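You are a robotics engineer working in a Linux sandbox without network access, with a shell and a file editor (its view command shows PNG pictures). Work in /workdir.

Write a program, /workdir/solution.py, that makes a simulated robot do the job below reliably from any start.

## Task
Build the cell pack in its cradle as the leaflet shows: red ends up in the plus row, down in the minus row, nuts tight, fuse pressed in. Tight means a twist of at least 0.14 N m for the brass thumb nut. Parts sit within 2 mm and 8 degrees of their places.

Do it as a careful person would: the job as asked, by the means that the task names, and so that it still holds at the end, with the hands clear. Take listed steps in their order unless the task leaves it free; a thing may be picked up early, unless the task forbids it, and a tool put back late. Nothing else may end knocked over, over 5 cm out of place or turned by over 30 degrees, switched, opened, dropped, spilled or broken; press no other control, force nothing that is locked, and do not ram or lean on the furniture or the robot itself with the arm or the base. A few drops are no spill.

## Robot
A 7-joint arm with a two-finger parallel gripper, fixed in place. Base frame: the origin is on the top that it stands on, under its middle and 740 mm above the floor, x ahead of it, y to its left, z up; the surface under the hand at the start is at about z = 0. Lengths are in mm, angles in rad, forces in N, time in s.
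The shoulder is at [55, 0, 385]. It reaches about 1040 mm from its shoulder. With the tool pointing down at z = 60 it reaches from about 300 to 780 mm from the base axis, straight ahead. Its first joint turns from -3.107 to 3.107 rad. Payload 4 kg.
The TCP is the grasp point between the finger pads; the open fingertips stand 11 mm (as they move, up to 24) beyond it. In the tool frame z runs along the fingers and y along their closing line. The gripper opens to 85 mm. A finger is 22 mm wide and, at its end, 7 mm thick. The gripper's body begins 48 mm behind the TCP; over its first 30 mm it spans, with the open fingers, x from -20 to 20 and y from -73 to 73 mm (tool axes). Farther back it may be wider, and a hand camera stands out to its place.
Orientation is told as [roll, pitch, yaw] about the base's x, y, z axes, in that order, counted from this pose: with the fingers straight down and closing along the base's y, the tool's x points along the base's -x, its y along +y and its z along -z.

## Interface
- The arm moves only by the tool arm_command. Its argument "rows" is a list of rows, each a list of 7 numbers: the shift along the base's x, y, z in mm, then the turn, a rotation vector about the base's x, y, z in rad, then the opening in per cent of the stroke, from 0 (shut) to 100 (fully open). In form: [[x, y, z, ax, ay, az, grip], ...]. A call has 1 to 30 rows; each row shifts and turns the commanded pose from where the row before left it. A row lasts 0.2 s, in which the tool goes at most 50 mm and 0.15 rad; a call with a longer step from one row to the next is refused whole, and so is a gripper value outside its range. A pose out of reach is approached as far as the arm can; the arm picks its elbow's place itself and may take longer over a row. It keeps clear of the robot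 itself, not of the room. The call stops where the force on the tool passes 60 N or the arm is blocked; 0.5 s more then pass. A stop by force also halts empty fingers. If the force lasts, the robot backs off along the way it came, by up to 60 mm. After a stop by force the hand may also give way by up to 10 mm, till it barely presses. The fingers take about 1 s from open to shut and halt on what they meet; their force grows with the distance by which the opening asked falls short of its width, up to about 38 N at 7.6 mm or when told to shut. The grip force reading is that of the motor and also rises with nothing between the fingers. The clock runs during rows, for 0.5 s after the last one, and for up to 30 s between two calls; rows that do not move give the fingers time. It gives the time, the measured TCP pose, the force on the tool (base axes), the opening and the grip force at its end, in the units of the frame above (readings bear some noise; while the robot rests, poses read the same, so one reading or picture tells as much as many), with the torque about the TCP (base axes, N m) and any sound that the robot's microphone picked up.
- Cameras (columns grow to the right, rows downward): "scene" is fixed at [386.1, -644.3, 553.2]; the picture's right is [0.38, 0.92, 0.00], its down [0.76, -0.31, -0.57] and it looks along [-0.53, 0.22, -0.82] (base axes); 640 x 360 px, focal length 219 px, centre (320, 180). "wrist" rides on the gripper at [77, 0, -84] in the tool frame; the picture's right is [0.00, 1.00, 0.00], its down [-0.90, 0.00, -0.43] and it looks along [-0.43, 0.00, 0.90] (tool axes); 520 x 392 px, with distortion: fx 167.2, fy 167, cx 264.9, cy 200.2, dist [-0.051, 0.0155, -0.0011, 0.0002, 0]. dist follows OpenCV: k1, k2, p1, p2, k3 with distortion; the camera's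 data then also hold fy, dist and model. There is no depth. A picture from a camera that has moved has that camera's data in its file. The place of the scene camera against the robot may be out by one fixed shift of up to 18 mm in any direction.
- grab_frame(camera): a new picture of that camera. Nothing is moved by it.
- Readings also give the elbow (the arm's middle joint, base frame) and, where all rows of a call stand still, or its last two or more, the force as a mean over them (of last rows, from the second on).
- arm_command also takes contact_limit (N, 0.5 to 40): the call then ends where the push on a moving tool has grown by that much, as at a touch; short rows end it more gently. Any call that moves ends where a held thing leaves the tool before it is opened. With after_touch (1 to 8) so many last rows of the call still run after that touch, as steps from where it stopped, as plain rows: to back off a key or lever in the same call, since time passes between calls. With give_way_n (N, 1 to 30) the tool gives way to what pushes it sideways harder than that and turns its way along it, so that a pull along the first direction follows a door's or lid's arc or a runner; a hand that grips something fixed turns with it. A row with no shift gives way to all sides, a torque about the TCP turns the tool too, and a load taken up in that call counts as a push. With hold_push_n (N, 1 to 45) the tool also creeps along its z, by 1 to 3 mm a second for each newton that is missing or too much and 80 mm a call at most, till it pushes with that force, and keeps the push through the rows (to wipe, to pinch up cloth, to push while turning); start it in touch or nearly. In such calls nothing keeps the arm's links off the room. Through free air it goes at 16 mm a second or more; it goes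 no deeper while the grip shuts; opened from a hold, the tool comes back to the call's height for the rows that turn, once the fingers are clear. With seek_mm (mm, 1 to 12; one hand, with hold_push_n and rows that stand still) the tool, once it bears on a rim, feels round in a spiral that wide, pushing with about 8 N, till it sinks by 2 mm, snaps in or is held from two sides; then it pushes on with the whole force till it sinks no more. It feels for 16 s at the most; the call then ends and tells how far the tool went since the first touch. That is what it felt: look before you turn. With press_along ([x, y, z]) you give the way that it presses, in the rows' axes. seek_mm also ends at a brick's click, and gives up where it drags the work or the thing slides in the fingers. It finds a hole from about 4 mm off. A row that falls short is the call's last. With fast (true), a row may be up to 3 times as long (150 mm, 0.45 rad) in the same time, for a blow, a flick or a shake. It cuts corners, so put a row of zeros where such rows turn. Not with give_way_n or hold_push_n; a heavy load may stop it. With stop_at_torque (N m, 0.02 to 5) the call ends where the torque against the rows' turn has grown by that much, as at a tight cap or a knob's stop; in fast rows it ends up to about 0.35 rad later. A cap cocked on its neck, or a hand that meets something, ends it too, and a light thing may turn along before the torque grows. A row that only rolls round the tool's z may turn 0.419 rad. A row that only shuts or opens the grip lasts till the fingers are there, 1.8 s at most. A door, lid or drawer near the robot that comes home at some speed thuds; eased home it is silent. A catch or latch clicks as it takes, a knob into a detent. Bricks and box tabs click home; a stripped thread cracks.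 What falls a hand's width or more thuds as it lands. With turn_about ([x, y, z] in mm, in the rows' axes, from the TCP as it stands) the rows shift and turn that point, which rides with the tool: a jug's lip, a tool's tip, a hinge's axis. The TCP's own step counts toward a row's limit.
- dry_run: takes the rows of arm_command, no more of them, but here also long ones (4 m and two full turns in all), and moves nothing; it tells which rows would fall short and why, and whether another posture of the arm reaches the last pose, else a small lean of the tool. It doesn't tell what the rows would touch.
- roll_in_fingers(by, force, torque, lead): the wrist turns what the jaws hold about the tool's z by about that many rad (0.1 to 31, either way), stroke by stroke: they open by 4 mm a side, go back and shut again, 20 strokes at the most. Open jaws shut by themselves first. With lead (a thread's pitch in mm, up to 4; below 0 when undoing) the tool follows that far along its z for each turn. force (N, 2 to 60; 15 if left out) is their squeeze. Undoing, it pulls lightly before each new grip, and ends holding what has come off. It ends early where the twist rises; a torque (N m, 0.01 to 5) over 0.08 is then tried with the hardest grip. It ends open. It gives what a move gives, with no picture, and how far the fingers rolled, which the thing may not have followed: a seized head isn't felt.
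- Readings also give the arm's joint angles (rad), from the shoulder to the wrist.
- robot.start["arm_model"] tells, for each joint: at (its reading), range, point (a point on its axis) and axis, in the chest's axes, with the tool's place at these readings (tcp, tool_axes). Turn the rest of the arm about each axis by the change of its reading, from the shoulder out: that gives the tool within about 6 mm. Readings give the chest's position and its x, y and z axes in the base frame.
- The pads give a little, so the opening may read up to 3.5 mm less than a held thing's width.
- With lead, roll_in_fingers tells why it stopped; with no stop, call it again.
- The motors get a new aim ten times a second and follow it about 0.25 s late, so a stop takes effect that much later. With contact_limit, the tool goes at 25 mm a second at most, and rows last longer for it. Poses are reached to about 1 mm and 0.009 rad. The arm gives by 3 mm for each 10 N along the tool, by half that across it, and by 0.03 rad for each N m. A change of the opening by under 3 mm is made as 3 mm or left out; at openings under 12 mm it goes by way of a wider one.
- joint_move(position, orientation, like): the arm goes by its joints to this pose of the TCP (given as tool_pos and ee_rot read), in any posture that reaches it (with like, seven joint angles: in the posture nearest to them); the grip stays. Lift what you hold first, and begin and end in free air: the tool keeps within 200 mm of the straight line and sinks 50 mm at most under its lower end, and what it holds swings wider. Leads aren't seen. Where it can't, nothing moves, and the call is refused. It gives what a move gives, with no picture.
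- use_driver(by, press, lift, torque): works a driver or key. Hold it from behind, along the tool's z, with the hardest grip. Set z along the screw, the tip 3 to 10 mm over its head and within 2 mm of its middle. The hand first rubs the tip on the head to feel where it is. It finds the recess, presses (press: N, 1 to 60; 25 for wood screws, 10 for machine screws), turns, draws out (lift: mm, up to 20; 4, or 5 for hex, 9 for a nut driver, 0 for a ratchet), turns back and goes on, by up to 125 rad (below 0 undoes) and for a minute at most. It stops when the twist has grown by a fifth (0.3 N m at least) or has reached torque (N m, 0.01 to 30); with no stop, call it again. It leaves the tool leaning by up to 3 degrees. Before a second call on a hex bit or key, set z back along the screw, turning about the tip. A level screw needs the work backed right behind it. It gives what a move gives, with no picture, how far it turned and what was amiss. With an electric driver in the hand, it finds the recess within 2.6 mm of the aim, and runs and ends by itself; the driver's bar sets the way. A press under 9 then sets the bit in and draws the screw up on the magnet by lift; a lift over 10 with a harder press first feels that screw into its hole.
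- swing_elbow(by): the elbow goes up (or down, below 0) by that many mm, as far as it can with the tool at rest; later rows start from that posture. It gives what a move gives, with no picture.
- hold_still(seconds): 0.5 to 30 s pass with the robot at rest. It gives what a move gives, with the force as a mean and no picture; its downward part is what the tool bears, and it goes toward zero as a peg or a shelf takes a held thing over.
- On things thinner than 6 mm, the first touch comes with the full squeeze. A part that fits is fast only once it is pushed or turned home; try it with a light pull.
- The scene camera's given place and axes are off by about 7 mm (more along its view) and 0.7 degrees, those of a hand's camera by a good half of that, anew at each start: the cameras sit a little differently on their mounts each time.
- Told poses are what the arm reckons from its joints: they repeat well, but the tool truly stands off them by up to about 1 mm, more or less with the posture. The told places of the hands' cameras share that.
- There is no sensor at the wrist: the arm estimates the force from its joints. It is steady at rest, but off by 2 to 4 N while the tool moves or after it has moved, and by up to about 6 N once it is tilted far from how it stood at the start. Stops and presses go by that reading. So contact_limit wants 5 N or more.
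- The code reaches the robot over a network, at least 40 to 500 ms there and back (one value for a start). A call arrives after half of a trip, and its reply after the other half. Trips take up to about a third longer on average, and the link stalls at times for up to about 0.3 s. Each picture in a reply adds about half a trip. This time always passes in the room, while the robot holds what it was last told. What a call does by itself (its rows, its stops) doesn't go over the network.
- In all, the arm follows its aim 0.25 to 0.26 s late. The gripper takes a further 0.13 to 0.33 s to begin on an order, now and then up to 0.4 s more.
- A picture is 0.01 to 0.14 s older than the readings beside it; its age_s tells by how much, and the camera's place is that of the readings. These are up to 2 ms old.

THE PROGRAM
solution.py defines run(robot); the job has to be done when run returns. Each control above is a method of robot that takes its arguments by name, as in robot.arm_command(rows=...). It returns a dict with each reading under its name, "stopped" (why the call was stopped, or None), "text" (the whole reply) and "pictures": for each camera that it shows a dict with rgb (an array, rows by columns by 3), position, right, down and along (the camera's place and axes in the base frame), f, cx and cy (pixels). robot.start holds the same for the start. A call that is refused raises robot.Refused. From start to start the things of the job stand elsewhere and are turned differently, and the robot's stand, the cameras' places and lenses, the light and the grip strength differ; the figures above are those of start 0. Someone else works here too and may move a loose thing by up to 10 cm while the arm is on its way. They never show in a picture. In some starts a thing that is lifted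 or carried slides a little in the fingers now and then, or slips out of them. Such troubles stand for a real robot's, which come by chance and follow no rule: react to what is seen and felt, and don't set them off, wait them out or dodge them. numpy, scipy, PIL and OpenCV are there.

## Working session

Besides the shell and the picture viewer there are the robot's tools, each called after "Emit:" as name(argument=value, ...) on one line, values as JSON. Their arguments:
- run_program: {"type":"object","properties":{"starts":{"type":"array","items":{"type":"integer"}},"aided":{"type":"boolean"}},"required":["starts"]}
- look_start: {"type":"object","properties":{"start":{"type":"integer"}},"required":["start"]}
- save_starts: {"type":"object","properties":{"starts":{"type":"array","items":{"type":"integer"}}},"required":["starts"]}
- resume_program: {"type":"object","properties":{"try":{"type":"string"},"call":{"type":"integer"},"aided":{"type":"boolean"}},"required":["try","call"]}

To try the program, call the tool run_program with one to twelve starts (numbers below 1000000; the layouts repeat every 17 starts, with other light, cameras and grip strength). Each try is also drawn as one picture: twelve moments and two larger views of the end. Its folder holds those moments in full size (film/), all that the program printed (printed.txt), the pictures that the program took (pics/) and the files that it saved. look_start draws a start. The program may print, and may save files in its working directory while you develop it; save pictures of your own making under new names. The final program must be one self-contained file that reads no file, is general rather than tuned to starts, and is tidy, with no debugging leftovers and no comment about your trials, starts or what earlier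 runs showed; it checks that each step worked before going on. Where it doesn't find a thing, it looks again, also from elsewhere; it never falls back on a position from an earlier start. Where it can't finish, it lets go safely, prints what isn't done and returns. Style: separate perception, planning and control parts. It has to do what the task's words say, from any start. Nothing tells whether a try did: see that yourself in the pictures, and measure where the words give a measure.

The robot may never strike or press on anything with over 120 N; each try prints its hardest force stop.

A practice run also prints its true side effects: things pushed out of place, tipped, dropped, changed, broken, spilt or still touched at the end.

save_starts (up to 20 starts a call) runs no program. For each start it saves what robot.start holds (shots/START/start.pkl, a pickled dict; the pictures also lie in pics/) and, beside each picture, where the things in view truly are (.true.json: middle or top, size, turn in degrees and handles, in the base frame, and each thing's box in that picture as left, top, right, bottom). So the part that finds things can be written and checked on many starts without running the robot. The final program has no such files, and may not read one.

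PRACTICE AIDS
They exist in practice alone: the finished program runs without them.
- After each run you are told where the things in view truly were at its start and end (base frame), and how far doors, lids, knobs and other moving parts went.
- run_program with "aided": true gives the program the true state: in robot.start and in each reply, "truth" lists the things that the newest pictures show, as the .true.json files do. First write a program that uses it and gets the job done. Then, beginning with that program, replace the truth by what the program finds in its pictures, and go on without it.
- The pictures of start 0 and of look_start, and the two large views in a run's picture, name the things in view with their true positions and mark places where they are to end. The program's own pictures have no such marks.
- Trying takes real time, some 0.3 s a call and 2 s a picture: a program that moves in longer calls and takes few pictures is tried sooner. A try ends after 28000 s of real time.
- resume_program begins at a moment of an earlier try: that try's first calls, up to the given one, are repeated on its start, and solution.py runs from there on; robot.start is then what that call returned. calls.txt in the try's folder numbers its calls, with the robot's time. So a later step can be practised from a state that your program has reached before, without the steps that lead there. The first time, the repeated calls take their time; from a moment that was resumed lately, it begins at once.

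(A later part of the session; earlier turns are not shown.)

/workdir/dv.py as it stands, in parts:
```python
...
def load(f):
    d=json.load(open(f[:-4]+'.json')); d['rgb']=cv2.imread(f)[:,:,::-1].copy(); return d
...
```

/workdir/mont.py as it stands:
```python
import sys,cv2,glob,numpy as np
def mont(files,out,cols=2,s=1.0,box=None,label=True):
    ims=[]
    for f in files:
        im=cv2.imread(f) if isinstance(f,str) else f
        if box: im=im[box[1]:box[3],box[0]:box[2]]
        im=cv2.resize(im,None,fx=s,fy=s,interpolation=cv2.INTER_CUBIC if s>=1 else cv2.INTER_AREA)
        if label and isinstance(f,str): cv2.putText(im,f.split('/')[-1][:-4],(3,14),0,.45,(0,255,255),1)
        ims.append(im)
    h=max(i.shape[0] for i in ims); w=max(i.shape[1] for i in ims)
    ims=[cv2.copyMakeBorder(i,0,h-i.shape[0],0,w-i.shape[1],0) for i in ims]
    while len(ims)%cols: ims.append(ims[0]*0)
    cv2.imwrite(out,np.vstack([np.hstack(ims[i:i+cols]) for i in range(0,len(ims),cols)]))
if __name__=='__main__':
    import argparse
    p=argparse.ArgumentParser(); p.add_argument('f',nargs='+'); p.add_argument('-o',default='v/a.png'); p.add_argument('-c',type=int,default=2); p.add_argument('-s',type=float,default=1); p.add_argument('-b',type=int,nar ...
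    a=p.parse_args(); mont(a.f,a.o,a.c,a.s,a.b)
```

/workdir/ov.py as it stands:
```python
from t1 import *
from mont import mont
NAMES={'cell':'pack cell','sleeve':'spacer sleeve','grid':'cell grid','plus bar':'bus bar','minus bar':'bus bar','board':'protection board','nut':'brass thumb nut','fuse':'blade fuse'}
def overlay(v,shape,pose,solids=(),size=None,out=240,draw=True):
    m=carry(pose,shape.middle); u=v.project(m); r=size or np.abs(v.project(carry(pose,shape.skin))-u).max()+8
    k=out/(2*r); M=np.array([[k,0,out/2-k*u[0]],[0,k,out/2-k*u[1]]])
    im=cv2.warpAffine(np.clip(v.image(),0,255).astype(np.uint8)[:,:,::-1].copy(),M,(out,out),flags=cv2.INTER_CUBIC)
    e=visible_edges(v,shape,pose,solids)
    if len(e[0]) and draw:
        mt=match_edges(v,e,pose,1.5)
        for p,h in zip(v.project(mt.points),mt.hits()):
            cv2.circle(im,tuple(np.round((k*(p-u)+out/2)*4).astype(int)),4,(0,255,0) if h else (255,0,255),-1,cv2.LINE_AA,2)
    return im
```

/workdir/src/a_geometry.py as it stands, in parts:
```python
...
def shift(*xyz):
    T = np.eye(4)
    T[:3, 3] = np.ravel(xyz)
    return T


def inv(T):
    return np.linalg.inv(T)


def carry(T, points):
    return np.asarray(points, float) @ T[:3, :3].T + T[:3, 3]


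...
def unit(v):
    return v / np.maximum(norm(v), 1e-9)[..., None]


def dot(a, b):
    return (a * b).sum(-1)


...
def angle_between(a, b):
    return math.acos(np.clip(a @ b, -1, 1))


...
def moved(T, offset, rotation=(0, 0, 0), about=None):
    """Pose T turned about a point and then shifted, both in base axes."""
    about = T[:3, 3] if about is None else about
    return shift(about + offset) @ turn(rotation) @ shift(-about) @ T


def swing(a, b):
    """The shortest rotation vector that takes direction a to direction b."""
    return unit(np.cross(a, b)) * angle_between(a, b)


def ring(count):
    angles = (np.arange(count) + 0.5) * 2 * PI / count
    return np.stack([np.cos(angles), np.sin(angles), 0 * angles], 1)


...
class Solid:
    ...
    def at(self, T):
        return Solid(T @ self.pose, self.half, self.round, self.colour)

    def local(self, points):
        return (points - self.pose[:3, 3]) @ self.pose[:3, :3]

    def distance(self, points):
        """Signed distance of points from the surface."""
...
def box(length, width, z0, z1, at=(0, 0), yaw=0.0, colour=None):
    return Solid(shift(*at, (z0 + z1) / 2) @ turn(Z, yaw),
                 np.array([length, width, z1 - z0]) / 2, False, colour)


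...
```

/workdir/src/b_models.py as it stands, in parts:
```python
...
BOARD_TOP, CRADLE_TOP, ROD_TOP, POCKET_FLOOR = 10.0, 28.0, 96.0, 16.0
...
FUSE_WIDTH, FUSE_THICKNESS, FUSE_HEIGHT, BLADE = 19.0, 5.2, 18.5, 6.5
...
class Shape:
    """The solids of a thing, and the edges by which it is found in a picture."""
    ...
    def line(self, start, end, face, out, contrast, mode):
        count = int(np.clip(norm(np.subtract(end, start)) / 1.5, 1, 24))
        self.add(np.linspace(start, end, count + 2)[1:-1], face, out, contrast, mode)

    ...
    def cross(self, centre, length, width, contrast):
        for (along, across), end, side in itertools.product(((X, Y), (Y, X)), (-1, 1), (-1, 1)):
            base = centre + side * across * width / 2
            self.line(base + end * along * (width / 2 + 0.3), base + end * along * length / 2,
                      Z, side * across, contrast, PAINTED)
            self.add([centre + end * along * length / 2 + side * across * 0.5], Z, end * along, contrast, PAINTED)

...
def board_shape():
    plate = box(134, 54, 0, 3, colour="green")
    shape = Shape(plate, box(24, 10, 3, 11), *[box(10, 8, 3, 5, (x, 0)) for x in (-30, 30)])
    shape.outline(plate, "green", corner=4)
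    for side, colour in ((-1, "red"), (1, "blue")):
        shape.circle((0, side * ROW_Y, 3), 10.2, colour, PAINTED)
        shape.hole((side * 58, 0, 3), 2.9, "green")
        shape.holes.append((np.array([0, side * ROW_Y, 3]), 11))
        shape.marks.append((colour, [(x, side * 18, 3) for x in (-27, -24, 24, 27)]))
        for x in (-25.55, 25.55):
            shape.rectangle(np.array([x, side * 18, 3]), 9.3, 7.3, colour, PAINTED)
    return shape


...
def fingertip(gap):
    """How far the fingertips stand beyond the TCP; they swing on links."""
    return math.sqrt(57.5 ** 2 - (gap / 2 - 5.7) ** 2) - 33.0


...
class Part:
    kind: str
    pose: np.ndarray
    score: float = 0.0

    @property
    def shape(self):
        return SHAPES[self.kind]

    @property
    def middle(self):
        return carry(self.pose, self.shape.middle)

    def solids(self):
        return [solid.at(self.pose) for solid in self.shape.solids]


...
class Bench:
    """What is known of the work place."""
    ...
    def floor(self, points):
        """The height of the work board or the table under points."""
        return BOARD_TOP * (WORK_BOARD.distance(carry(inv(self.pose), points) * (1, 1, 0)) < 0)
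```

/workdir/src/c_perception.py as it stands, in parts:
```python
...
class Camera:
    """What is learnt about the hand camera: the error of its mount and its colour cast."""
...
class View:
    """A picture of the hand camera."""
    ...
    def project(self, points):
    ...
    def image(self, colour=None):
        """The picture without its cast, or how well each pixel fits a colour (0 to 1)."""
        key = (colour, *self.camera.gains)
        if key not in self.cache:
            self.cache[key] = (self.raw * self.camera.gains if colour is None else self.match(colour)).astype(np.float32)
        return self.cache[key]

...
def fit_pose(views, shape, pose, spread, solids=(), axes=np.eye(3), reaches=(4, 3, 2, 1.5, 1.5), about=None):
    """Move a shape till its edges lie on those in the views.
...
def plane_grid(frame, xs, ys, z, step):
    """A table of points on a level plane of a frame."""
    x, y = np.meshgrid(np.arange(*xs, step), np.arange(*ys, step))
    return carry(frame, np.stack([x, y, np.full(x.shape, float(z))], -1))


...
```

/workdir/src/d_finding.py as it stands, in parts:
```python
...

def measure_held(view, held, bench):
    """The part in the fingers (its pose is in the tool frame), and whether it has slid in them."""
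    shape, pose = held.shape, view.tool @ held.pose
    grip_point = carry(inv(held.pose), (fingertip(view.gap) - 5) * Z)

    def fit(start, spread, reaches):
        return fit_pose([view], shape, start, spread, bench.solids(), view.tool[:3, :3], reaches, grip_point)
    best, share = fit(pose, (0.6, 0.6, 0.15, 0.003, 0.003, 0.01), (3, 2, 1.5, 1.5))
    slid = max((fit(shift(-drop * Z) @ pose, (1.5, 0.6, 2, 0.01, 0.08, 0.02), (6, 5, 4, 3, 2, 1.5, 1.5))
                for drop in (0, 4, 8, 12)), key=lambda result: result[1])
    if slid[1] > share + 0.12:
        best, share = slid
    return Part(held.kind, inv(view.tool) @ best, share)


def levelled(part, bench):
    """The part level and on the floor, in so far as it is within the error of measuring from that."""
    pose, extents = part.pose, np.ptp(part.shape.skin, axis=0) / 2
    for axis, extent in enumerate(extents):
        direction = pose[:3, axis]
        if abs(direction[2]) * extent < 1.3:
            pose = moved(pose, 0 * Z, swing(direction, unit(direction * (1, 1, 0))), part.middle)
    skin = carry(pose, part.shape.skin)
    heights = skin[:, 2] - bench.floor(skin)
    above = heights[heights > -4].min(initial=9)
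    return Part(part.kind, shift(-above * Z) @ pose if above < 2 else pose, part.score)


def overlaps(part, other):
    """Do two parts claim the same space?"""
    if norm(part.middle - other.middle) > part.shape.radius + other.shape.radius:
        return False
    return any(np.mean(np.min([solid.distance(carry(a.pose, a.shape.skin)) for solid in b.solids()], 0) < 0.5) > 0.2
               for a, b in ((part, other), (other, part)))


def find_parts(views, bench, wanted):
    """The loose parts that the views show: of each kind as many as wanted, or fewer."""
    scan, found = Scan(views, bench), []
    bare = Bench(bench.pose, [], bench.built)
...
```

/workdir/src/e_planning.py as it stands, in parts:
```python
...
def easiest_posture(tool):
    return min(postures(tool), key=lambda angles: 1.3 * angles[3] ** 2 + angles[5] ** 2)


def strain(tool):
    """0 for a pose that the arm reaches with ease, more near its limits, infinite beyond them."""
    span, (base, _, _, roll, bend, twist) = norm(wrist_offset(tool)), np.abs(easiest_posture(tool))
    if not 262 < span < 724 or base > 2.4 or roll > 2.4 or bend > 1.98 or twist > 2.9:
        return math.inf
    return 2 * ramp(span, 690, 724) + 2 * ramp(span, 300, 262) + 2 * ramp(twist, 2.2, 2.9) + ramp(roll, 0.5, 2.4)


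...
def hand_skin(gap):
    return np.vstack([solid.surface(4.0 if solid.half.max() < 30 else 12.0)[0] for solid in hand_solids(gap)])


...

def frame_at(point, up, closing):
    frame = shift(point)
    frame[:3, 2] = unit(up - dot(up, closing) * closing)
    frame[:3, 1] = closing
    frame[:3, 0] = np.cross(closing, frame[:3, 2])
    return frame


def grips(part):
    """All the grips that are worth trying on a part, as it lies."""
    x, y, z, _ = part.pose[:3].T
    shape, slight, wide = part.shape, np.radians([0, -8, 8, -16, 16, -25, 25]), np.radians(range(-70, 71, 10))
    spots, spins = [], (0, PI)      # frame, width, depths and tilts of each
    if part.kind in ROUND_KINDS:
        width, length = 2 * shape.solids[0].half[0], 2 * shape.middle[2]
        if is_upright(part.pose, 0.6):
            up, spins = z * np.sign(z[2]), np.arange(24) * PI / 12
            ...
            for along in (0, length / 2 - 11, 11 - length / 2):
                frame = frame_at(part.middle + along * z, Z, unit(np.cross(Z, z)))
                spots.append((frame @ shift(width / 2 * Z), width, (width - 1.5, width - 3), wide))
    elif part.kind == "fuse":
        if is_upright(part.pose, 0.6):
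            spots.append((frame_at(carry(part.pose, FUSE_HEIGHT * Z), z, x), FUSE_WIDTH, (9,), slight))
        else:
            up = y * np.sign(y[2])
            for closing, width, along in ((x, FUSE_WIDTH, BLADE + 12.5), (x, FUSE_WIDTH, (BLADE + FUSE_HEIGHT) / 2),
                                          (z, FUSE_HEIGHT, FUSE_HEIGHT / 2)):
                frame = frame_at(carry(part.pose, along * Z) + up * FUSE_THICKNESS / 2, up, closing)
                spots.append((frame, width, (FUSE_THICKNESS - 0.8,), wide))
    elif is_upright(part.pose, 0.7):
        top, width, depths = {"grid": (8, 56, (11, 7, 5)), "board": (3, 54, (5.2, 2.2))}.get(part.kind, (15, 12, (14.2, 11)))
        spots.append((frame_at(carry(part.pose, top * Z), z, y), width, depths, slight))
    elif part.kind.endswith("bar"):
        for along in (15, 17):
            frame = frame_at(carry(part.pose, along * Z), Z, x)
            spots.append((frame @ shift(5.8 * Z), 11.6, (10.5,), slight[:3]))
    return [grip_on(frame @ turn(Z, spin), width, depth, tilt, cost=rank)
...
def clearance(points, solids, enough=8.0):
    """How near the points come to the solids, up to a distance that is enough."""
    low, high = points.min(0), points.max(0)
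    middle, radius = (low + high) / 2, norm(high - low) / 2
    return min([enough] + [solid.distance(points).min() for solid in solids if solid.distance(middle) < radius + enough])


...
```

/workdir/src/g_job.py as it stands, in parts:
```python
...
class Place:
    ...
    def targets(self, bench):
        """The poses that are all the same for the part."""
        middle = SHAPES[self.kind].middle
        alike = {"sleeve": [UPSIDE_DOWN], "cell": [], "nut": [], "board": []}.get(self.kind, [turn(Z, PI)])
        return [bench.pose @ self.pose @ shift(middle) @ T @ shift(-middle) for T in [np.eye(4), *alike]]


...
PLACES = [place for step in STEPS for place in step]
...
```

```bash
cd /workdir && cut -c1-220 runs/012_start5/log.txt
```

```text
LIST t 42.2 gr[400 391 21]93 ce[524 209 43]92 ce[236 209 43]92 nu[401 316 15]91 bo[555 385 22]91 sl[489 278 32]90 ce[566 251 43]90 ce[194 251 43]89 ce[664 286 43]88 sl[347 137 22]87 ce[82 313 43]87 ce[499 122 33]87 nu[52

PLAN plus cell 1 [663.8 285.8 42.5] cost 0.59 tilt 0.00 0.00 twist -1.91 -0.70 #28
hover score 0.83 [-0.2 -0.1 -0.0][0 -1 -0]
shut [-0.1 0.1 -0.0][-4 2 4]  F[-1.0 0.6 -0.8] Tz -0.02 gap 18.4 t 60.4 #32 {'mean force': [-0.98, 0.6, -0.93]}
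hand share 0.65 [-0.5 -0.2 -0.1][2 1 0] #34
touch [0.3 0.0 9.3][2 0 0] stopped in row 9: the force on the tool changed by as much as was asked; the commanded pos F[-0.7 1.4 -0.5] Tz -0.17 gap 18.4 t 71.0 #37 
press {'give_way_n': 3} [0.8 0.0 -0.3][0 5 7]  F[-1.4 -0.2 12.1] Tz 0.03 gap 18.4 t 72.7 #38 {'mean force': [-0.78, 0.02, 7.4]}
after score 0.84 [0.6 -0.2 0.1][4 1 -0]

PLAN plus cell 2 [81.8 313.3 42.5] cost 0.43 tilt 0.00 0.00 twist -0.99 -0.66 #41
hover score 0.74 [0.3 -0.1 0.0][0 0 0]
shut [-0.2 0.7 -2.3][2 1 -2]  F[-0.8 1.9 0.3] Tz 0.02 gap 18.4 t 85.4 #45 {'mean force': [-0.87, 2.09, 0.26]}
hand share 0.61 [-0.2 -0.1 -0.1][-2 1 -0] #47
touch [0.2 0.4 -0.1][1 1 -1]  F[1.1 -0.3 1.7] Tz 0.0 gap 18.4 t 95.6 #50 
after score 0.84 [0.6 0.3 0.1][2 -2 0]

PLAN plus cell 3 [498.6 122.2 32.5] cost 0.42 tilt 0.00 0.00 twist -0.80 -0.63 #53
hover score 0.72 [-0.0 -0.1 -0.0][0 0 -0]
shut [0.3 -0.3 -0.1][-2 6 -2]  F[-1.0 1.3 -0.8] Tz 0.03 gap 18.0 t 108.1 #57 {'mean force': [-0.78, 1.06, -0.54]}
hand share 0.60 [0.4 0.0 -0.0][-2 1 0] #59
touch [0.2 0.2 -0.1][0 -3 -1]  F[-0.5 -0.3 -0.5] Tz -0.12 gap 18.0 t 117.8 #62 
after score 0.83 [0.5 0.6 0.0][3 -0 0]

PLAN plus cell 4 [268.5 121.3 32.5] cost 2.15 tilt 0.14 0.14 twist 0.00 -0.44 #65
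hover score 0.82 [0.2 -0.3 -0.0][-0 1 -0]
shut [0.1 0.1 -0.2][-1 6 4]  F[-0.6 0.9 -0.1] Tz 0.14 gap 18.4 t 130.2 #69 {'mean force': [-0.53, 1.02, -0.2]}
hand share 0.55 [-0.3 -0.3 -0.0][-0 -0 1] #71
touch [0.4 -0.3 0.2][-3 -2 3]  F[0.6 0.3 -0.2] Tz -0.06 gap 18.4 t 139.9 #74 
after score 0.87 [0.9 -0.7 0.1][4 1 -0]

PLAN minus cell 1 [523.6 209.2 42.5] cost 0.62 tilt 0.00 0.00 twist -0.79 -0.76 #77
hover score 0.96 [-0.2 -0.2 0.0][0 -0 -0]
shut [-0.3 0.2 -0.9][-2 1 -2]  F[-0.9 1.1 -0.4] Tz -0.1 gap 18.4 t 151.7 #81 {'mean force': [-0.92, 1.11, -0.55]}
hand share 0.63 [0.3 -0.0 0.0][-0 1 0] #83
touch [0.6 -0.0 0.1][2 -1 -3]  F[0.5 0.2 0.5] Tz 0.02 gap 18.4 t 161.3 #86 
after score 0.96 [0.5 0.2 0.1][2 -1 0]

PLAN minus cell 2 [235.8 209.2 42.5] cost 1.32 tilt 0.14 0.14 twist -0.28 -0.52 #89
hover score 0.93 [-0.0 -0.3 0.0][0 0 -0]
shut [0.4 0.1 0.1][-2 1 3]  F[-0.1 0.8 -0.7] Tz -0.02 gap 18.4 t 173.5 #93 {'mean force': [-0.09, 0.68, -0.86]}
hand share 0.67 [-0.1 0.4 0.0][-1 -0 2] #95
touch [0.3 -0.2 0.1][1 0 2]  F[0.6 1.1 1.7] Tz 0.07 gap 18.4 t 182.9 #98 
after score 0.79 [0.0 0.1 0.1][3 -3 -0]

PLAN minus cell 3 [565.8 251.1 42.5] cost 0.64 tilt 0.00 0.00 twist -0.71 -0.69 #101
hover score 0.96 [-0.1 -0.3 0.0][0 -0 -0]
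shut [-0.0 0.4 0.1][-4 -1 -2]  F[0.2 0.1 0.4] Tz 0.04 gap 18.0 t 194.7 #105 {'mean force': [0.11, -0.03, 0.28]}
hand share 0.55 [0.0 0.0 0.0][-1 0 -0] #107
touch [0.3 0.2 -0.3][3 1 1]  F[-1.0 0.9 -0.3] Tz 0.15 gap 18.0 t 204.3 #110 
after score 0.94 [0.1 0.1 0.0][1 -0 0]

PLAN minus cell 4 [193.8 251.3 42.5] cost 1.29 tilt 0.14 0.14 twist -0.32 -0.49 #113
hover score 0.91 [0.0 -0.3 0.0][-0 -0 0]
shut [-0.1 -0.2 -0.4][-0 1 -3]  F[-0.8 0.4 1.5] Tz -0.01 gap 18.4 t 216.7 #117 {'mean force': [-0.64, 0.29, 1.29]}
hand share 0.51 [-0.3 -0.4 0.0][-0 -0 1] #119
touch [-0.4 0.5 0.0][-2 -1 0]  F[0.6 -0.1 0.3] Tz 0.0 gap 18.4 t 226.8 #122 
after score 0.91 [0.3 0.4 0.0][5 2 0]

PLAN sleeve 1 [489.2 277.9 32.0] cost 0.55 tilt 0.00 0.00 twist -0.84 -0.77 #125
hover score 0.78 [-0.2 -0.1 -0.0][0 -0 0]
shut [-0.3 -0.1 0.2][2 -1 4]  F[0.4 0.1 1.2] Tz 0.0 gap 12.0 t 239.3 #129 {'mean force': [0.42, 0.14, 1.17]}
hand share 0.84 [-0.2 0.1 -0.0][-1 0 0] #131
touch [0.6 -0.2 56.2][4 -0 4]  F[0.8 -0.5 1.0] Tz 0.11 gap 12.0 t 247.9 #134 
down [0.5 -0.2 -0.3][2 -2 5]  F[-2.4 -1.6 9.9] Tz 0.08 gap 12.0 t 252.8 #135 
after score 0.34 [0.8 0.2 -0.1][-7 1 -0]

PLAN sleeve 2 [346.8 137.3 22.0] cost 0.64 tilt 0.00 0.00 twist -1.05 -0.60 #138
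hover score 0.75 [0.0 -0.2 -0.0][0 -0 0]
shut [-0.3 0.3 -2.1][-1 3 -5]  F[-0.6 -1.1 0.2] Tz -0.01 gap 12.8 t 267.3 #142 {'mean force': [-0.53, -1.19, 0.13]}
hand share 0.91 [0.5 0.1 0.0][0 1 0] #144
touch [0.4 0.4 57.8][-3 -2 -3]  F[-0.5 -0.3 4.2] Tz 0.18 gap 12.8 t 275.9 #147 
down [0.4 0.4 57.8][-2 -0 -1] stopped in row 4: the force on the tool changed by as much as was asked; the commanded pos F[0.4 1.1 0.2] Tz 0.14 gap 12.8 t 277.4 #148 
press {'give_way_n': 3} [0.7 0.6 57.7][-1 -7 -3]  F[-1.4 0.8 11.5] Tz 0.14 gap 12.8 t 279.2 #149 {'mean force': [-1.91, 0.74, 11.16]}
down [0.1 -0.2 0.1][-2 -0 -3] stopped in row 22: the force on the tool changed by as much as was asked; the commanded po F[-0.2 0.5 2.3] Tz 0.04 gap 12.8 t 284.2 #150 
after score 0.89 [0.1 -0.1 0.1][2 -0 -0]
inspect score 0.95 [-0.2 0.1 0.3][4 -2 -1]

PLAN grid [399.7 391.1 21.1] cost 1.11 tilt 0.09 0.00 twist 1.16 -0.67 #159
hover score 0.93 [0.2 0.2 -0.0][0 0 1]
shut [0.1 -0.8 0.6][-4 3 2]  F[-1.3 0.2 1.8] Tz 0.07 gap 56.0 t 309.6 #163 {'mean force': [-1.17, 0.3, 1.25]}
hand share 0.80 [-0.5 -0.2 -0.0][1 -3 0] #165
touch [-0.1 -0.2 11.2][4 -1 -3]  F[1.0 1.1 0.3] Tz -0.02 gap 56.0 t 320.7 #168 
down [0.5 -0.1 0.1][4 -1 -3]  F[-1.3 -0.6 7.1] Tz -0.09 gap 56.0 t 322.6 #169 
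after score 0.76 [0.8 0.3 -0.1][0 -0 -2]
inspect score 0.82 [0.3 -0.5 0.2][-5 7 0]

PLAN plus bar [160.4 450.2 17.5] cost 1.91 tilt 0.00 0.00 twist -1.27 -0.65 #178
hover score 0.59 [-0.5 -0.3 0.0][-0 0 2]
shut [0.0 0.6 -0.0][3 -4 -3]  F[0.3 -0.4 0.8] Tz 0.07 gap 12.0 t 353.3 #182 {'mean force': [0.24, -0.18, 0.74]}
hand share 0.67 [0.1 -0.3 -0.1][0 -1 0] #184
touch [0.3 0.5 0.2][2 3 3]  F[0.5 1.3 4.6] Tz 0.0 gap 12.0 t 362.1 #187 
after score 0.80 [-0.1 0.2 -0.0][0 -0 1]
inspect score 0.77 [-0.0 -0.1 0.1][-6 -18 -1]

PLAN minus bar [166.0 339.1 25.1] cost 1.81 tilt 0.00 0.00 twist -0.09 -0.70 #196
hover score 0.79 [0.4 0.2 -0.0][-0 -0 1]
shut [-0.4 -0.1 0.0][1 2 1]  F[-0.7 0.6 0.6] Tz 0.09 gap 11.6 t 390.7 #200 {'mean force': [-0.65, 0.69, 0.53]}
hand share 0.67 [-0.4 0.1 0.0][0 1 2] #202
touch [0.5 0.3 0.3][2 -3 0]  F[-1.3 0.4 7.4] Tz -0.03 gap 11.6 t 399.8 #205 
after score 0.56 [0.3 0.4 -0.3][-1 2 -3]
inspect score 0.87 [0.0 0.2 0.7][-3 0 -1]

PLAN board [555.3 385.0 23.1] cost 0.95 tilt 0.00 0.00 twist -0.75 -0.67 #214
hover score 0.65 [-0.1 -0.1 -0.0][-0 -0 -0]
shut [-0.5 -0.2 -1.0][0 2 3]  F[-0.7 0.4 -1.4] Tz 0.09 gap 54.0 t 429.4 #218 {'mean force': [-0.68, 0.39, -1.47]}
hand share 0.72 [0.2 -0.2 0.3][1 0 -0] #220
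touch [0.7 -0.2 0.6][1 -3 -1]  F[0.4 -0.3 1.8] Tz 0.08 gap 54.0 t 438.3 #223 
after score 0.53 [0.2 -0.3 -0.4][-1 4 0]

PLAN nut 1 [401.2 315.9 15.0] cost 0.92 tilt 0.00 0.00 twist 0.78 0.80 #226
hover score 0.91 [0.2 0.2 0.0][-0 0 -0]
shut [-0.2 0.3 -0.2][-5 -2 0]  F[0.9 0.8 0.0] Tz 0.04 gap 19.2 t 456.2 #230 {'mean force': [0.89, 0.99, 0.19]}
hand share 0.96 [-3.6 0.5 5.2][-1 -72 -0] #232
touch [-0.0 0.1 2.8][5 -3 2] stopped in row 13: the force on the tool changed by as much as was asked; the commanded po F[-0.6 1.1 1.5] Tz 0.01 gap 19.2 t 465.1 #235 
roll [-1.7 0.8 6.1][1 107 -1568] the grip shut on nothing F[0.9 1.6 -1.6] Tz -0.04 gap 0.0 t 489.2 #236 {'mean force': [0.6, 1.95, 0.05], 'fingers rolled': 4.712, 'strokes': 2}
after score 0.11 [0.5 -0.8 -0.1][0 0 0]

PLAN nut 2 [521.1 326.9 15.0] cost 0.69 tilt 0.00 0.00 twist -0.61 -0.60 #239
hover score 0.85 [-0.6 -0.1 0.0][0 0 -0]
shut [0.4 0.3 -0.9][-2 2 0]  F[1.1 0.5 0.1] Tz -0.08 gap 19.6 t 504.1 #243 {'mean force': [0.83, 0.44, 0.07]}
hand share 0.85 [0.3 -0.0 -0.0][0 -0 -0] #245
touch [0.1 -0.5 4.9][-3 0 -4] stopped in row 13: the force on the tool changed by as much as was asked; the commanded po F[-0.3 -0.7 0.2] Tz 0.1 gap 19.6 t 512.7 #248 
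roll [0.6 -0.4 3.9][2 6 -1717]  F[-1.1 0.6 -1.0] Tz -0.08 gap 29.6 t 546.8 #249 {'mean force': [-1.12, 0.59, -1.02], 'fingers rolled': 7.994, 'strokes': 4}
roll [1.0 -1.0 2.9][6 10 -296]  F[-0.7 2.0 -0.6] Tz -0.18 gap 29.6 t 590.2 #250 {'mean force': [-0.64, 2.03, -0.62], 'fingers rolled': 7.994, 'strokes': 4}
roll [1.0 -0.8 2.1][-8 18 -2012]  F[1.6 -0.8 -1.4] Tz 0.02 gap 30.4 t 624.6 #251 {'mean force': [1.58, -0.7, -1.49], 'fingers rolled': 7.994, 'strokes': 4}
roll [0.8 -0.9 0.2][11 29 -600]  F[1.2 1.5 -2.1] Tz -0.05 gap 29.6 t 668.2 #252 {'mean force': [1.2, 1.27, -1.95], 'fingers rolled': 7.994, 'strokes': 4}
roll [0.8 -0.9 -0.1][16 27 -272] the twist at the wrist rose to the torque asked for F[1.2 1.2 -1.8] Tz -0.07 gap 28.4 t 707.0 #253 {'mean force': [1.27, 1.2, -1.79], 'fingers rolled': 5.76, 'strokes': 5}
after score 0.80 [0.4 -0.2 0.1][1 3 0]
```

```bash
cd /workdir && cut -c1-200 runs/012_start0/log.txt | tail -40
```

```text
touch [0.1 -0.1 -0.0][-4 1 -0]  F[0.2 0.0 1.6] Tz -0.17 gap 18.5 t 144.1 #85 
after score 0.82 [0.2 0.1 0.0][-2 -1 0]

PLAN minus cell 2 [250.8 -616.3 42.5] cost 0.68 tilt 0.00 0.00 twist -0.51 -0.47 #88
hover score 0.96 [0.1 0.0 -0.0][-0 -0 -0]
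shut [0.4 0.2 -0.6][2 1 0]  F[0.1 0.1 1.2] Tz -0.05 gap 17.8 t 155.5 #92 {'mean force': [0.04, 0.02, 0.97]}
hand share 0.45 [0.2 0.4 0.0][-1 -1 0] #94
touch [-0.1 -0.3 0.3][-3 0 -3]  F[0.5 0.7 1.5] Tz 0.03 gap 17.8 t 164.4 #97 
after score 0.78 [0.0 0.0 0.1][-5 -2 -0]

PLAN minus cell 3 [250.3 -244.0 42.5] cost 0.67 tilt 0.00 0.00 twist -0.66 -0.44 #100
hover score 0.79 [0.5 -0.6 0.0][0 0 0]
shut [-0.4 -0.0 -0.6][3 0 2]  F[-0.2 -0.5 0.3] Tz -0.03 gap 18.5 t 175.4 #104 {'mean force': [-0.21, -0.54, 0.28]}
hand share 0.46 [-0.3 -0.1 -0.0][-0 0 -0] #106
touch [0.1 0.1 -0.1][-0 0 -5]  F[0.1 -0.7 0.2] Tz 0.08 gap 18.5 t 184.3 #109 
after score 0.82 [0.3 0.0 -0.0][-3 -7 -0]

PLAN minus cell 4 [208.5 -286.2 42.5] cost 0.67 tilt 0.00 0.00 twist -0.49 -0.42 #112
hover score 0.85 [0.3 0.2 -0.0][-0 0 0]
shut [-0.1 -0.1 -0.4][2 -0 3]  F[-0.1 0.6 -0.1] Tz -0.07 gap 18.5 t 195.3 #116 {'mean force': [-0.01, 0.69, -0.08]}
hand share 0.48 [0.5 -0.1 0.0][-1 -0 0] #118
touch [0.1 0.1 0.3][-2 -3 3]  F[0.1 0.3 0.2] Tz -0.05 gap 18.5 t 204.6 #121 
after score 0.85 [0.3 0.0 -0.0][-2 -5 -0]

PLAN sleeve 1 [184.5 -437.7 32.0] cost 0.66 tilt 0.00 0.00 twist -0.80 -0.48 #124
hover score 0.75 [0.2 -0.2 -0.0][-0 -0 -0]
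shut [0.1 0.3 0.2][2 3 -3]  F[-0.8 0.3 0.2] Tz 0.03 gap 12.2 t 216.8 #128 {'mean force': [-0.79, 0.32, 0.05]}
hand share 0.88 [-0.6 0.5 -0.0][-1 -1 0] #130
touch [0.0 -0.6 57.9][1 -1 3]  F[-1.1 0.3 5.3] Tz -0.05 gap 12.2 t 225.1 #133 
down [-0.1 -0.2 -0.2][1 -1 3]  F[-2.4 1.8 10.2] Tz -0.11 gap 12.2 t 229.8 #134 
after score 0.26 [-0.3 0.3 -0.0][0 3 -0]

PLAN sleeve 2 [227.7 -764.3 32.0] cost 3.84 tilt 0.28 0.28 twist 0.02 -1.03 #137
hover score 0.41 [0.1 -0.2 -0.0][0 0 -0]
shut [0.2 -0.0 -1.4][-4 -1 3]  F[0.2 -0.3 1.0] Tz -0.13 gap 12.9 t 244.4 #141 {'mean force': [0.31, -0.11, 0.64]}
hand share 0.76 [0.6 0.2 0.0][1 1 2] #143
touch [-0.1 0.0 55.9][4 1 0]  F[-0.2 0.0 0.0] Tz -0.09 gap 12.9 t 252.9 #146 
down [-0.1 0.1 0.2][-2 4 -0]  F[-0.6 0.0 4.1] Tz -0.16 gap 12.9 t 257.6 #147 
after score 0.48 [-0.4 0.0 0.1][-1 2 0]
inspect score 0.89 [0.2 0.2 0.2][-1 -5 1]
```

```bash
cd /workdir && ls runs/012_start5/ | tail -22 | tr '\n' ' '; python3 mont.py runs/012_start5/ov0228* runs/012_start5/ov0232* runs/012_start5/ov0241* runs/012_start5/ov0245* runs/012_start5/ov0256* runs/012_start5/ov0220* -c 3 -s 1
```

```text
ov0196_inspect.png ov0198_hover.png ov0202_hand.png ov0208_after.png ov0210_inspect.png ov0212_inspect.png ov0214_inspect.png ov0216_hover.png ov0220_hand.png ov0226_after.png ov0228_hover.png ov0232_hand.png ov0239_after.png ov0241_hover.png ov0245_hand.png ov0256_after.png pics printed.txt replies.txt solution.py states.pkl views.pkl 
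```

View /workdir/v/a.png

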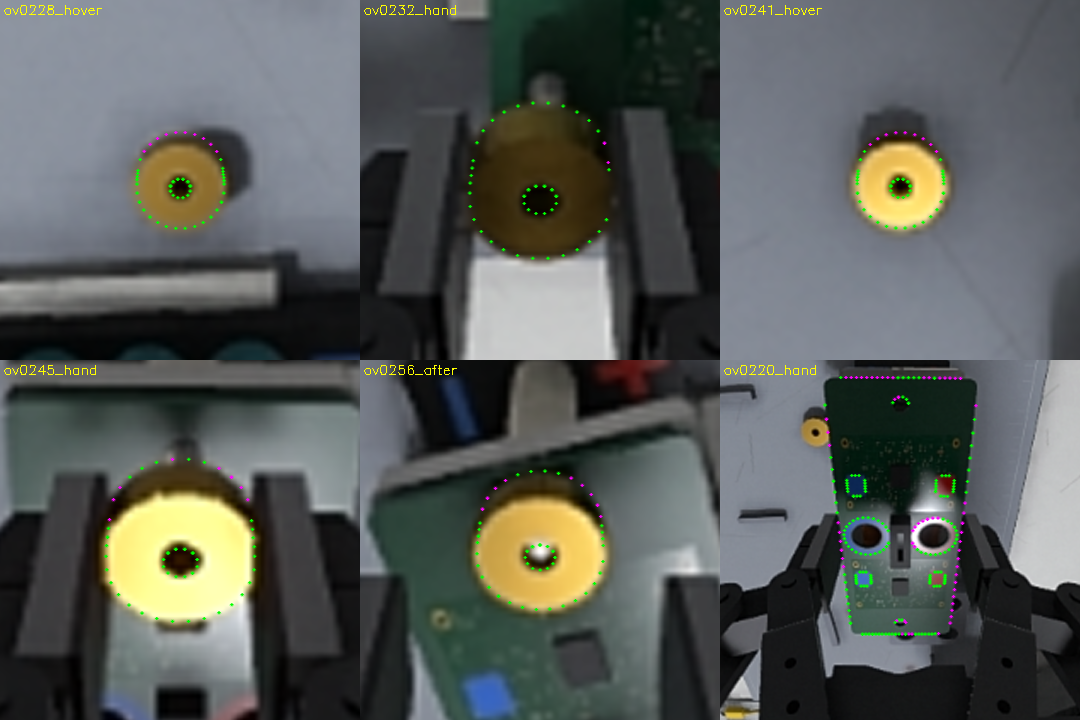

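```bash
cd /workdir && cat > rv.py <<'EOF'
# helpers to rebuild Views from a dev run
from ov import *
import pickle
def loadall(f):
    f=open(f,'rb'); S=[]
    try:
        while 1: S.append(pickle.load(f))
    except EOFError: return S
def runviews(run,state=-1):
    d=glob.glob(f'runs/{run}*')[0]; S=loadall(d+'/states.pkl'); st=S[state]
    cam=Camera(); cam.mount_error,cam.gains=st['mount'],st['gains']
    b=Bench(st['pose'],[Part(*p) for p in st['loose']],{n:Part(*p) for n,p in st['built'].items()})
    fs=sorted(glob.glob(d+'/pics/*wrist*.png')); L=loadall(d+'/views.pkl'); V={}
    fs=fs[len(fs)-len(L):]
    for f,(n,told,tool,gap) in zip(fs,L):
        V[n]=View(load(f),cam,tool,gap); V[n].file=f
    return cam,V,b,S
def ortho(v,frame,xs,ys,z,k=12):
    P=plane_grid(frame,xs,ys,z,1/k); u=v.project(P).astype(np.float32)
    return np.clip(cv2.remap(v.image(),u,None,cv2.INTER_CUBIC),0,255).astype(np.uint8)[::-1,:,::-1].copy()
EOF
cat > t4.py <<'EOF'
from rv import *
cam,V,b,S=runviews('012_start5')
ims=[]
for n,fr,z in ((226,b.pose,95),(232,b.pose,95),(245,b.pose,95),(256,b.pose,95)):
    im=ortho(V[n],fr,(-20,20),(-12,12),z,13); im=np.clip(im*2.0,0,255).astype(np.uint8)
    for x in range(-20,21,2): cv2.line(im,(int((x+20)*13),0),(int((x+20)*13),8 if x%10 else 20),(0,255,255),1)
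    for y in range(-12,13,2): cv2.line(im,(0,int((y+12)*13)),(8 if y%10 else 20,int((y+12)*13)),(0,255,255),1)
    ims.append(im)
mont(ims,'v/a.png',2)
EOF
python3 t4.py; ls runs/012_start5/pics | head -3;  ls runs/012_start5/pics | wc -l
```

```text
000_scene.json
000_scene.png
000_wrist.json
152
```

View /workdir/v/a.png

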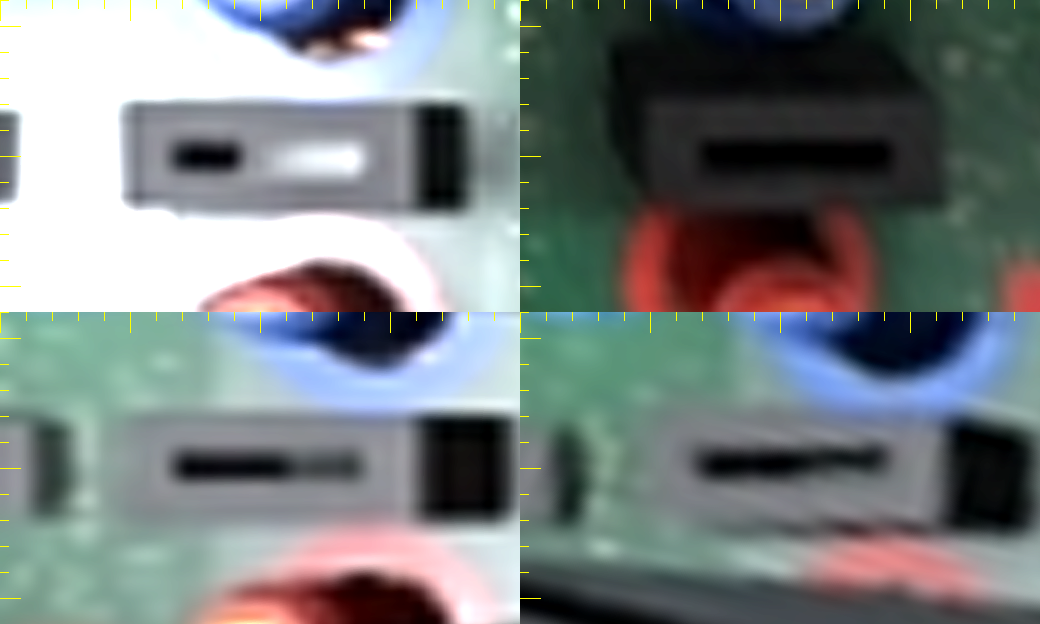

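```bash
cd /workdir
python3 - <<'EOF'
import re
p='src/d_finding.py'; s=open(p).read()
a=s.index('def measure_held'); b=s.index('def overlaps')
s=s[:a]+'''def measure_held(view, held, bench):
    """The part in the fingers, with its pose in the tool frame.

    One picture can't tell a shift across the fingers from a slide along them. The
    first is small, as the part was seen when it was gripped; the second goes down.
    """
    shape, pose = held.shape, view.tool @ held.pose
    grip_point = carry(inv(held.pose), (fingertip(view.gap) - 5) * Z)
    axes = frame_at(0 * Z, Z, view.tool[:3, 1])[:3, :3]

    def fit(start, spread, reaches):
        return fit_pose([view], shape, start, spread, bench.solids(), axes, reaches, grip_point)
    best, share = fit(pose, (0.6, 0.6, 0.15, 0.003, 0.003, 0.01), (3, 2, 1.5, 1.5))
    sway = 0.08 if shape.radius > 20 else 0.003
    slid, slid_share = max((fit(shift(-drop * Z) @ pose, (0.05, 0.6, 2, 0.003, sway, 0.01), (5, 4, 3, 2, 1.5, 1.5))
                            for drop in (0, 4, 8, 12)), key=lambda result: result[1])
    drop = (carry(pose, grip_point) - carry(slid, grip_point))[2]
    if slid_share > share + 0.15 and drop > -1 or slid_share > share - 0.1 and drop > 1.8:
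        best, share = slid, slid_share
    return Part(held.kind, inv(view.tool) @ best, share)


def levelled(part, bench):
    """The part level and on the floor, unless it leans on something or lies too far from that."""
    pose, extents = part.pose, np.ptp(part.shape.skin, axis=0) / 2
    skin = carry(pose, part.shape.skin)
    props = [solid for solid in bench.solids(without=part) if solid.distance(skin).min() < 2.5]
    free = np.ptp(bench.floor(skin)) == 0 and all(solid.at(inv(bench.pose)).top < BOARD_TOP + 1 for solid in props)
    for axis, extent in enumerate(extents):
        direction = pose[:3, axis]
        if abs(direction[2]) < min((3.0 if free else 1.3) / extent, 0.4):
            pose = moved(pose, 0 * Z, swing(direction, unit(direction * (1, 1, 0))), part.middle)
    skin = carry(pose, part.shape.skin)
    heights = skin[:, 2] - bench.floor(skin)
    above = heights[heights > -4].min(initial=9)
    return Part(part.kind, shift(-above * Z) @ pose if above < (3 if free else 2) else pose, part.score)


'''+s[b:]
open(p,'w').write(s)
p='src/a_geometry.py'; s=open(p).read()
s=s.replace('''    def local(self, points):''','''    @property
    def top(self):
        return self.pose[2, 3] + np.abs(self.pose[2, :3]) @ self.half

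    def local(self, points):''')
s=s.replace('''def ring(count):''','''def frame_at(point, up, across):
    """A pose whose y points across and whose z is as near to `up` as can be."""
    frame = shift(point)
    frame[:3, 2] = unit(up - dot(up, across) * across)
    frame[:3, 1] = across
    frame[:3, 0] = np.cross(across, frame[:3, 2])
    return frame


def ring(count):''')
open(p,'w').write(s)
p='src/e_planning.py'; s=open(p).read()
a=s.index('def frame_at'); b=s.index('def grips(')
s=s[:a]+s[b:]
s=s.replace('''            for closing, width, along in ((x, FUSE_WIDTH, BLADE + 12.5), (x, FUSE_WIDTH, (BLADE + FUSE_HEIGHT) / 2),
                                          (z, FUSE_HEIGHT, FUSE_HEIGHT / 2)):''','''            for closing, width, along in (*[(x, FUSE_WIDTH, BLADE + k) for k in (12, 10, 8, 6)], (z, FUSE_HEIGHT, FUSE_HEIGHT / 2)):''')
s=s.replace("spots.append((frame, width, (FUSE_THICKNESS - 0.8,), wide))","spots.append((frame, width, (FUSE_THICKNESS - 0.4,), wide))")
open(p,'w').write(s)
p='src/b_models.py'; s=open(p).read()
s=s.replace("shape = Shape(plate, box(24, 10, 3, 11),","shape = Shape(plate, box(23, 8.4, 3, 11),")
open(p,'w').write(s)
EOF
cat > t5.py <<'EOF'
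from rv import *
cam,V,b,S=runviews('012_start5')
print([(s['name'],s['call']) for s in S])
fuse=[p for p in b.loose if p.kind=='fuse'][0]
fuse.pose=levelled(fuse,b).pose
print(np.round(fuse.pose,2))
solids=b.solids(without=fuse)
for g in grips(fuse):
    if strain(g.tool)==math.inf or g.width<19: continue
    for t in PLACES[-1].targets(b):
        rel=t@inv(fuse.pose)@g.tool
        sk=carry(rel,hand_skin(round(g.width+4)))
        if strain(rel)<9 and angle_between(rel[:3,2],-Z)<1.6 and rel[2,0]>0:
            print(round(math.degrees(angle_between(g.tool[:3,2],-Z))),'pick clr %.1f'%(clearance(carry(g.tool,hand_skin(round(g.opening))),solids)),'rel',round(math.degrees(angle_between(rel[:3,2],-Z))),'%.1f %.1f'%(strain(rel),clearance(sk,solids)),np.round(carry(inv(g.tool)@fuse.pose,[0,0,18.5]),1),np.round(easiest_posture(rel),2))
EOF
python3 t5.py
```

```text
[('plus cell 1', 28), ('plus cell 2', 41), ('plus cell 3', 53), ('plus cell 4', 65), ('minus cell 1', 77), ('minus cell 2', 89), ('minus cell 3', 101), ('minus cell 4', 113), ('sleeve 1', 125), ('sleeve 2', 138), ('grid', 153), ('plus bar', 172), ('minus bar', 190), ('board', 208), ('nut 1', 226), ('nut 2', 239), ('fuse', 256)]
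[[-9.8000e-01 -0.0000e+00 -2.1000e-01  6.3550e+02]
 [-2.1000e-01  0.0000e+00  9.8000e-01  1.6772e+02]
 [ 0.0000e+00  1.0000e+00 -0.0000e+00  1.2600e+01]
 [ 0.0000e+00  0.0000e+00  0.0000e+00  1.0000e+00]]
60 pick clr -16.5 rel 30 1.5 5.7 [10.1 -0.  21.6] [ 0.93  0.94  1.53  0.34  1.13 -2.72]
60 pick clr -16.5 rel 30 0.6 5.7 [10.1 -0.  21.6] [ 0.25  0.73  2.25  1.6  -0.51 -0.32]
50 pick clr -3.6 rel 40 1.6 5.3 [ 9.5  0.  22.8] [ 0.98  1.06  1.36  0.38  1.35 -2.75]
50 pick clr -3.6 rel 40 0.5 5.3 [ 9.5  0.  22.8] [ 0.11  0.83  2.28  1.51 -0.69 -0.06]
40 pick clr 1.1 rel 50 1.6 3.3 [ 9.4 -0.  22.8] [ 1.02  1.19  1.19  0.42  1.55 -2.77]
40 pick clr 1.1 rel 50 0.5 3.3 [ 9.4 -0.  22.8] [-0.02  0.96  2.26  1.52 -0.87  0.1 ]
30 pick clr 1.2 rel 60 1.6 1.7 [ 8.2 -0.  23.4] [ 1.04  1.33  1.01  0.46  1.76 -2.76]
30 pick clr 1.2 rel 60 0.6 1.7 [ 8.2 -0.  23.4] [-0.11  1.1   2.21  1.59 -1.04  0.2 ]
20 pick clr 1.2 rel 70 1.5 -2.7 [ 6.  -0.  23.8] [ 1.06  1.48  0.82  0.52  1.97 -2.73]
20 pick clr 1.2 rel 70 0.6 0.0 [ 6.  -0.  23.8] [-0.18  1.24  2.13  1.67 -1.19  0.25]
10 pick clr 1.3 rel 80 0.7 -0.0 [ 2.3 -0.  23.7] [-0.22  1.38  2.04  1.74 -1.34  0.27]
0 pick clr 1.3 rel 90 0.7 1.0 [ 0.  -0.  22.2] [-0.23  1.52  1.92  1.79 -1.5   0.29]
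60 pick clr -16.5 rel 30 1.5 4.2 [11.1 -0.  19.9] [ 0.93  0.94  1.53  0.34  1.13 -2.72]
60 pick clr -16.5 rel 30 0.6 4.2 [11.1 -0.  19.9] [ 0.25  0.73  2.25  1.59 -0.51 -0.31]
50 pick clr -3.6 rel 40 1.6 3.5 [10.8  0.  21.2] [ 0.98  1.06  1.36  0.38  1.34 -2.76]
50 pick clr -3.6 rel 40 0.5 3.5 [10.8  0.  21.2] [ 0.11  0.83  2.28  1.5  -0.7  -0.05]
40 pick clr 1.1 rel 50 1.6 1.5 [10.9 -0.  21.6] [ 1.02  1.19  1.19  0.42  1.55 -2.77]
40 pick clr 1.1 rel 50 0.5 1.5 [10.9 -0.  21.6] [-0.02  0.96  2.26  1.52 -0.87  0.11]
30 pick clr 1.2 rel 60 1.6 1.0 [ 9.9 -0.  22.4] [ 1.04  1.33  1.01  0.46  1.76 -2.76]
30 pick clr 1.2 rel 60 0.6 1.0 [ 9.9 -0.  22.4] [-0.11  1.1   2.21  1.58 -1.04  0.2 ]
20 pick clr 1.2 rel 70 1.5 -2.7 [ 7.9 -0.  23.2] [ 1.06  1.48  0.81  0.52  1.97 -2.73]
20 pick clr 1.2 rel 70 0.6 0.0 [ 7.9 -0.  23.2] [-0.18  1.25  2.13  1.66 -1.19  0.25]
10 pick clr 1.3 rel 80 0.7 -0.0 [ 4.3 -0.  23.3] [-0.22  1.38  2.03  1.74 -1.34  0.28]
0 pick clr 1.3 rel 90 0.7 -0.0 [ 2.  -0.  22.2] [-0.23  1.52  1.92  1.79 -1.5   0.29]
60 pick clr -16.5 rel 30 1.5 2.5 [12.1 -0.  18.1] [ 0.93  0.95  1.53  0.34  1.13 -2.72]
60 pick clr -16.5 rel 30 0.6 2.5 [12.1 -0.  18.1] [ 0.25  0.74  2.25  1.58 -0.51 -0.3 ]
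50 pick clr -3.6 rel 40 1.6 1.7 [12.   0.  19.7] [ 0.98  1.06  1.36  0.38  1.34 -2.76]
50 pick clr -3.6 rel 40 0.5 1.7 [12.   0.  19.7] [ 0.11  0.84  2.28  1.49 -0.7  -0.04]
40 pick clr 1.1 rel 50 1.6 -0.5 [12.5 -0.  20.3] [ 1.02  1.2   1.19  0.42  1.55 -2.77]
40 pick clr 1.1 rel 50 0.5 -0.5 [12.5 -0.  20.3] [-0.02  0.97  2.26  1.51 -0.87  0.11]
30 pick clr 1.2 rel 60 1.6 -1.0 [11.7 -0.  21.4] [ 1.04  1.34  1.    0.46  1.76 -2.77]
30 pick clr 1.2 rel 60 0.6 -1.0 [11.7 -0.  21.4] [-0.11  1.11  2.21  1.58 -1.04  0.2 ]
20 pick clr 1.2 rel 70 1.5 -2.7 [ 9.8 -0.  22.5] [ 1.06  1.49  0.81  0.52  1.97 -2.73]
20 pick clr 1.2 rel 70 0.6 -0.1 [ 9.8 -0.  22.5] [-0.18  1.25  2.13  1.66 -1.19  0.25]
10 pick clr 1.3 rel 80 0.7 -0.0 [ 6.3 -0.  23. ] [-0.22  1.39  2.03  1.74 -1.34  0.28]
0 pick clr 1.3 rel 90 0.7 -0.0 [ 4.  -0.  22.2] [-0.23  1.53  1.91  1.79 -1.5   0.29]
60 pick clr -16.5 rel 30 1.5 0.5 [13.1 -0.  16.4] [ 0.93  0.95  1.53  0.34  1.12 -2.72]
60 pick clr -16.5 rel 30 0.6 0.5 [13.1 -0.  16.4] [ 0.25  0.75  2.25  1.57 -0.51 -0.29]
50 pick clr -3.6 rel 40 1.6 -0.3 [13.3 -0.  18.2] [ 0.98  1.07  1.36  0.38  1.34 -2.76]
50 pick clr -3.6 rel 40 0.5 -0.3 [13.3 -0.  18.2] [ 0.11  0.85  2.27  1.49 -0.7  -0.03]
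40 pick clr 1.1 rel 50 1.6 -0.5 [14. -0. 19.] [ 1.02  1.2   1.19  0.42  1.55 -2.77]
40 pick clr 1.1 rel 50 0.5 -0.5 [14. -0. 19.] [-0.02  0.98  2.26  1.51 -0.87  0.12]
30 pick clr 1.2 rel 60 1.6 -1.1 [13.4 -0.  20.4] [ 1.04  1.34  1.    0.46  1.76 -2.77]
30 pick clr 1.2 rel 60 0.6 -1.1 [13.4 -0.  20.4] [-0.11  1.12  2.21  1.58 -1.04  0.21]
20 pick clr 1.2 rel 70 1.5 -2.4 [11.7 -0.  21.8] [ 1.06  1.49  0.81  0.52  1.97 -2.73]
20 pick clr 1.2 rel 70 0.6 -0.9 [11.7 -0.  21.8] [-0.18  1.26  2.13  1.66 -1.19  0.26]
10 pick clr 1.3 rel 80 0.7 -0.0 [ 8.3 -0.  22.6] [-0.22  1.39  2.03  1.74 -1.34  0.28]
0 pick clr 1.3 rel 90 0.7 -0.0 [ 6.  -0.  22.2] [-0.23  1.53  1.91  1.79 -1.5   0.29]
```

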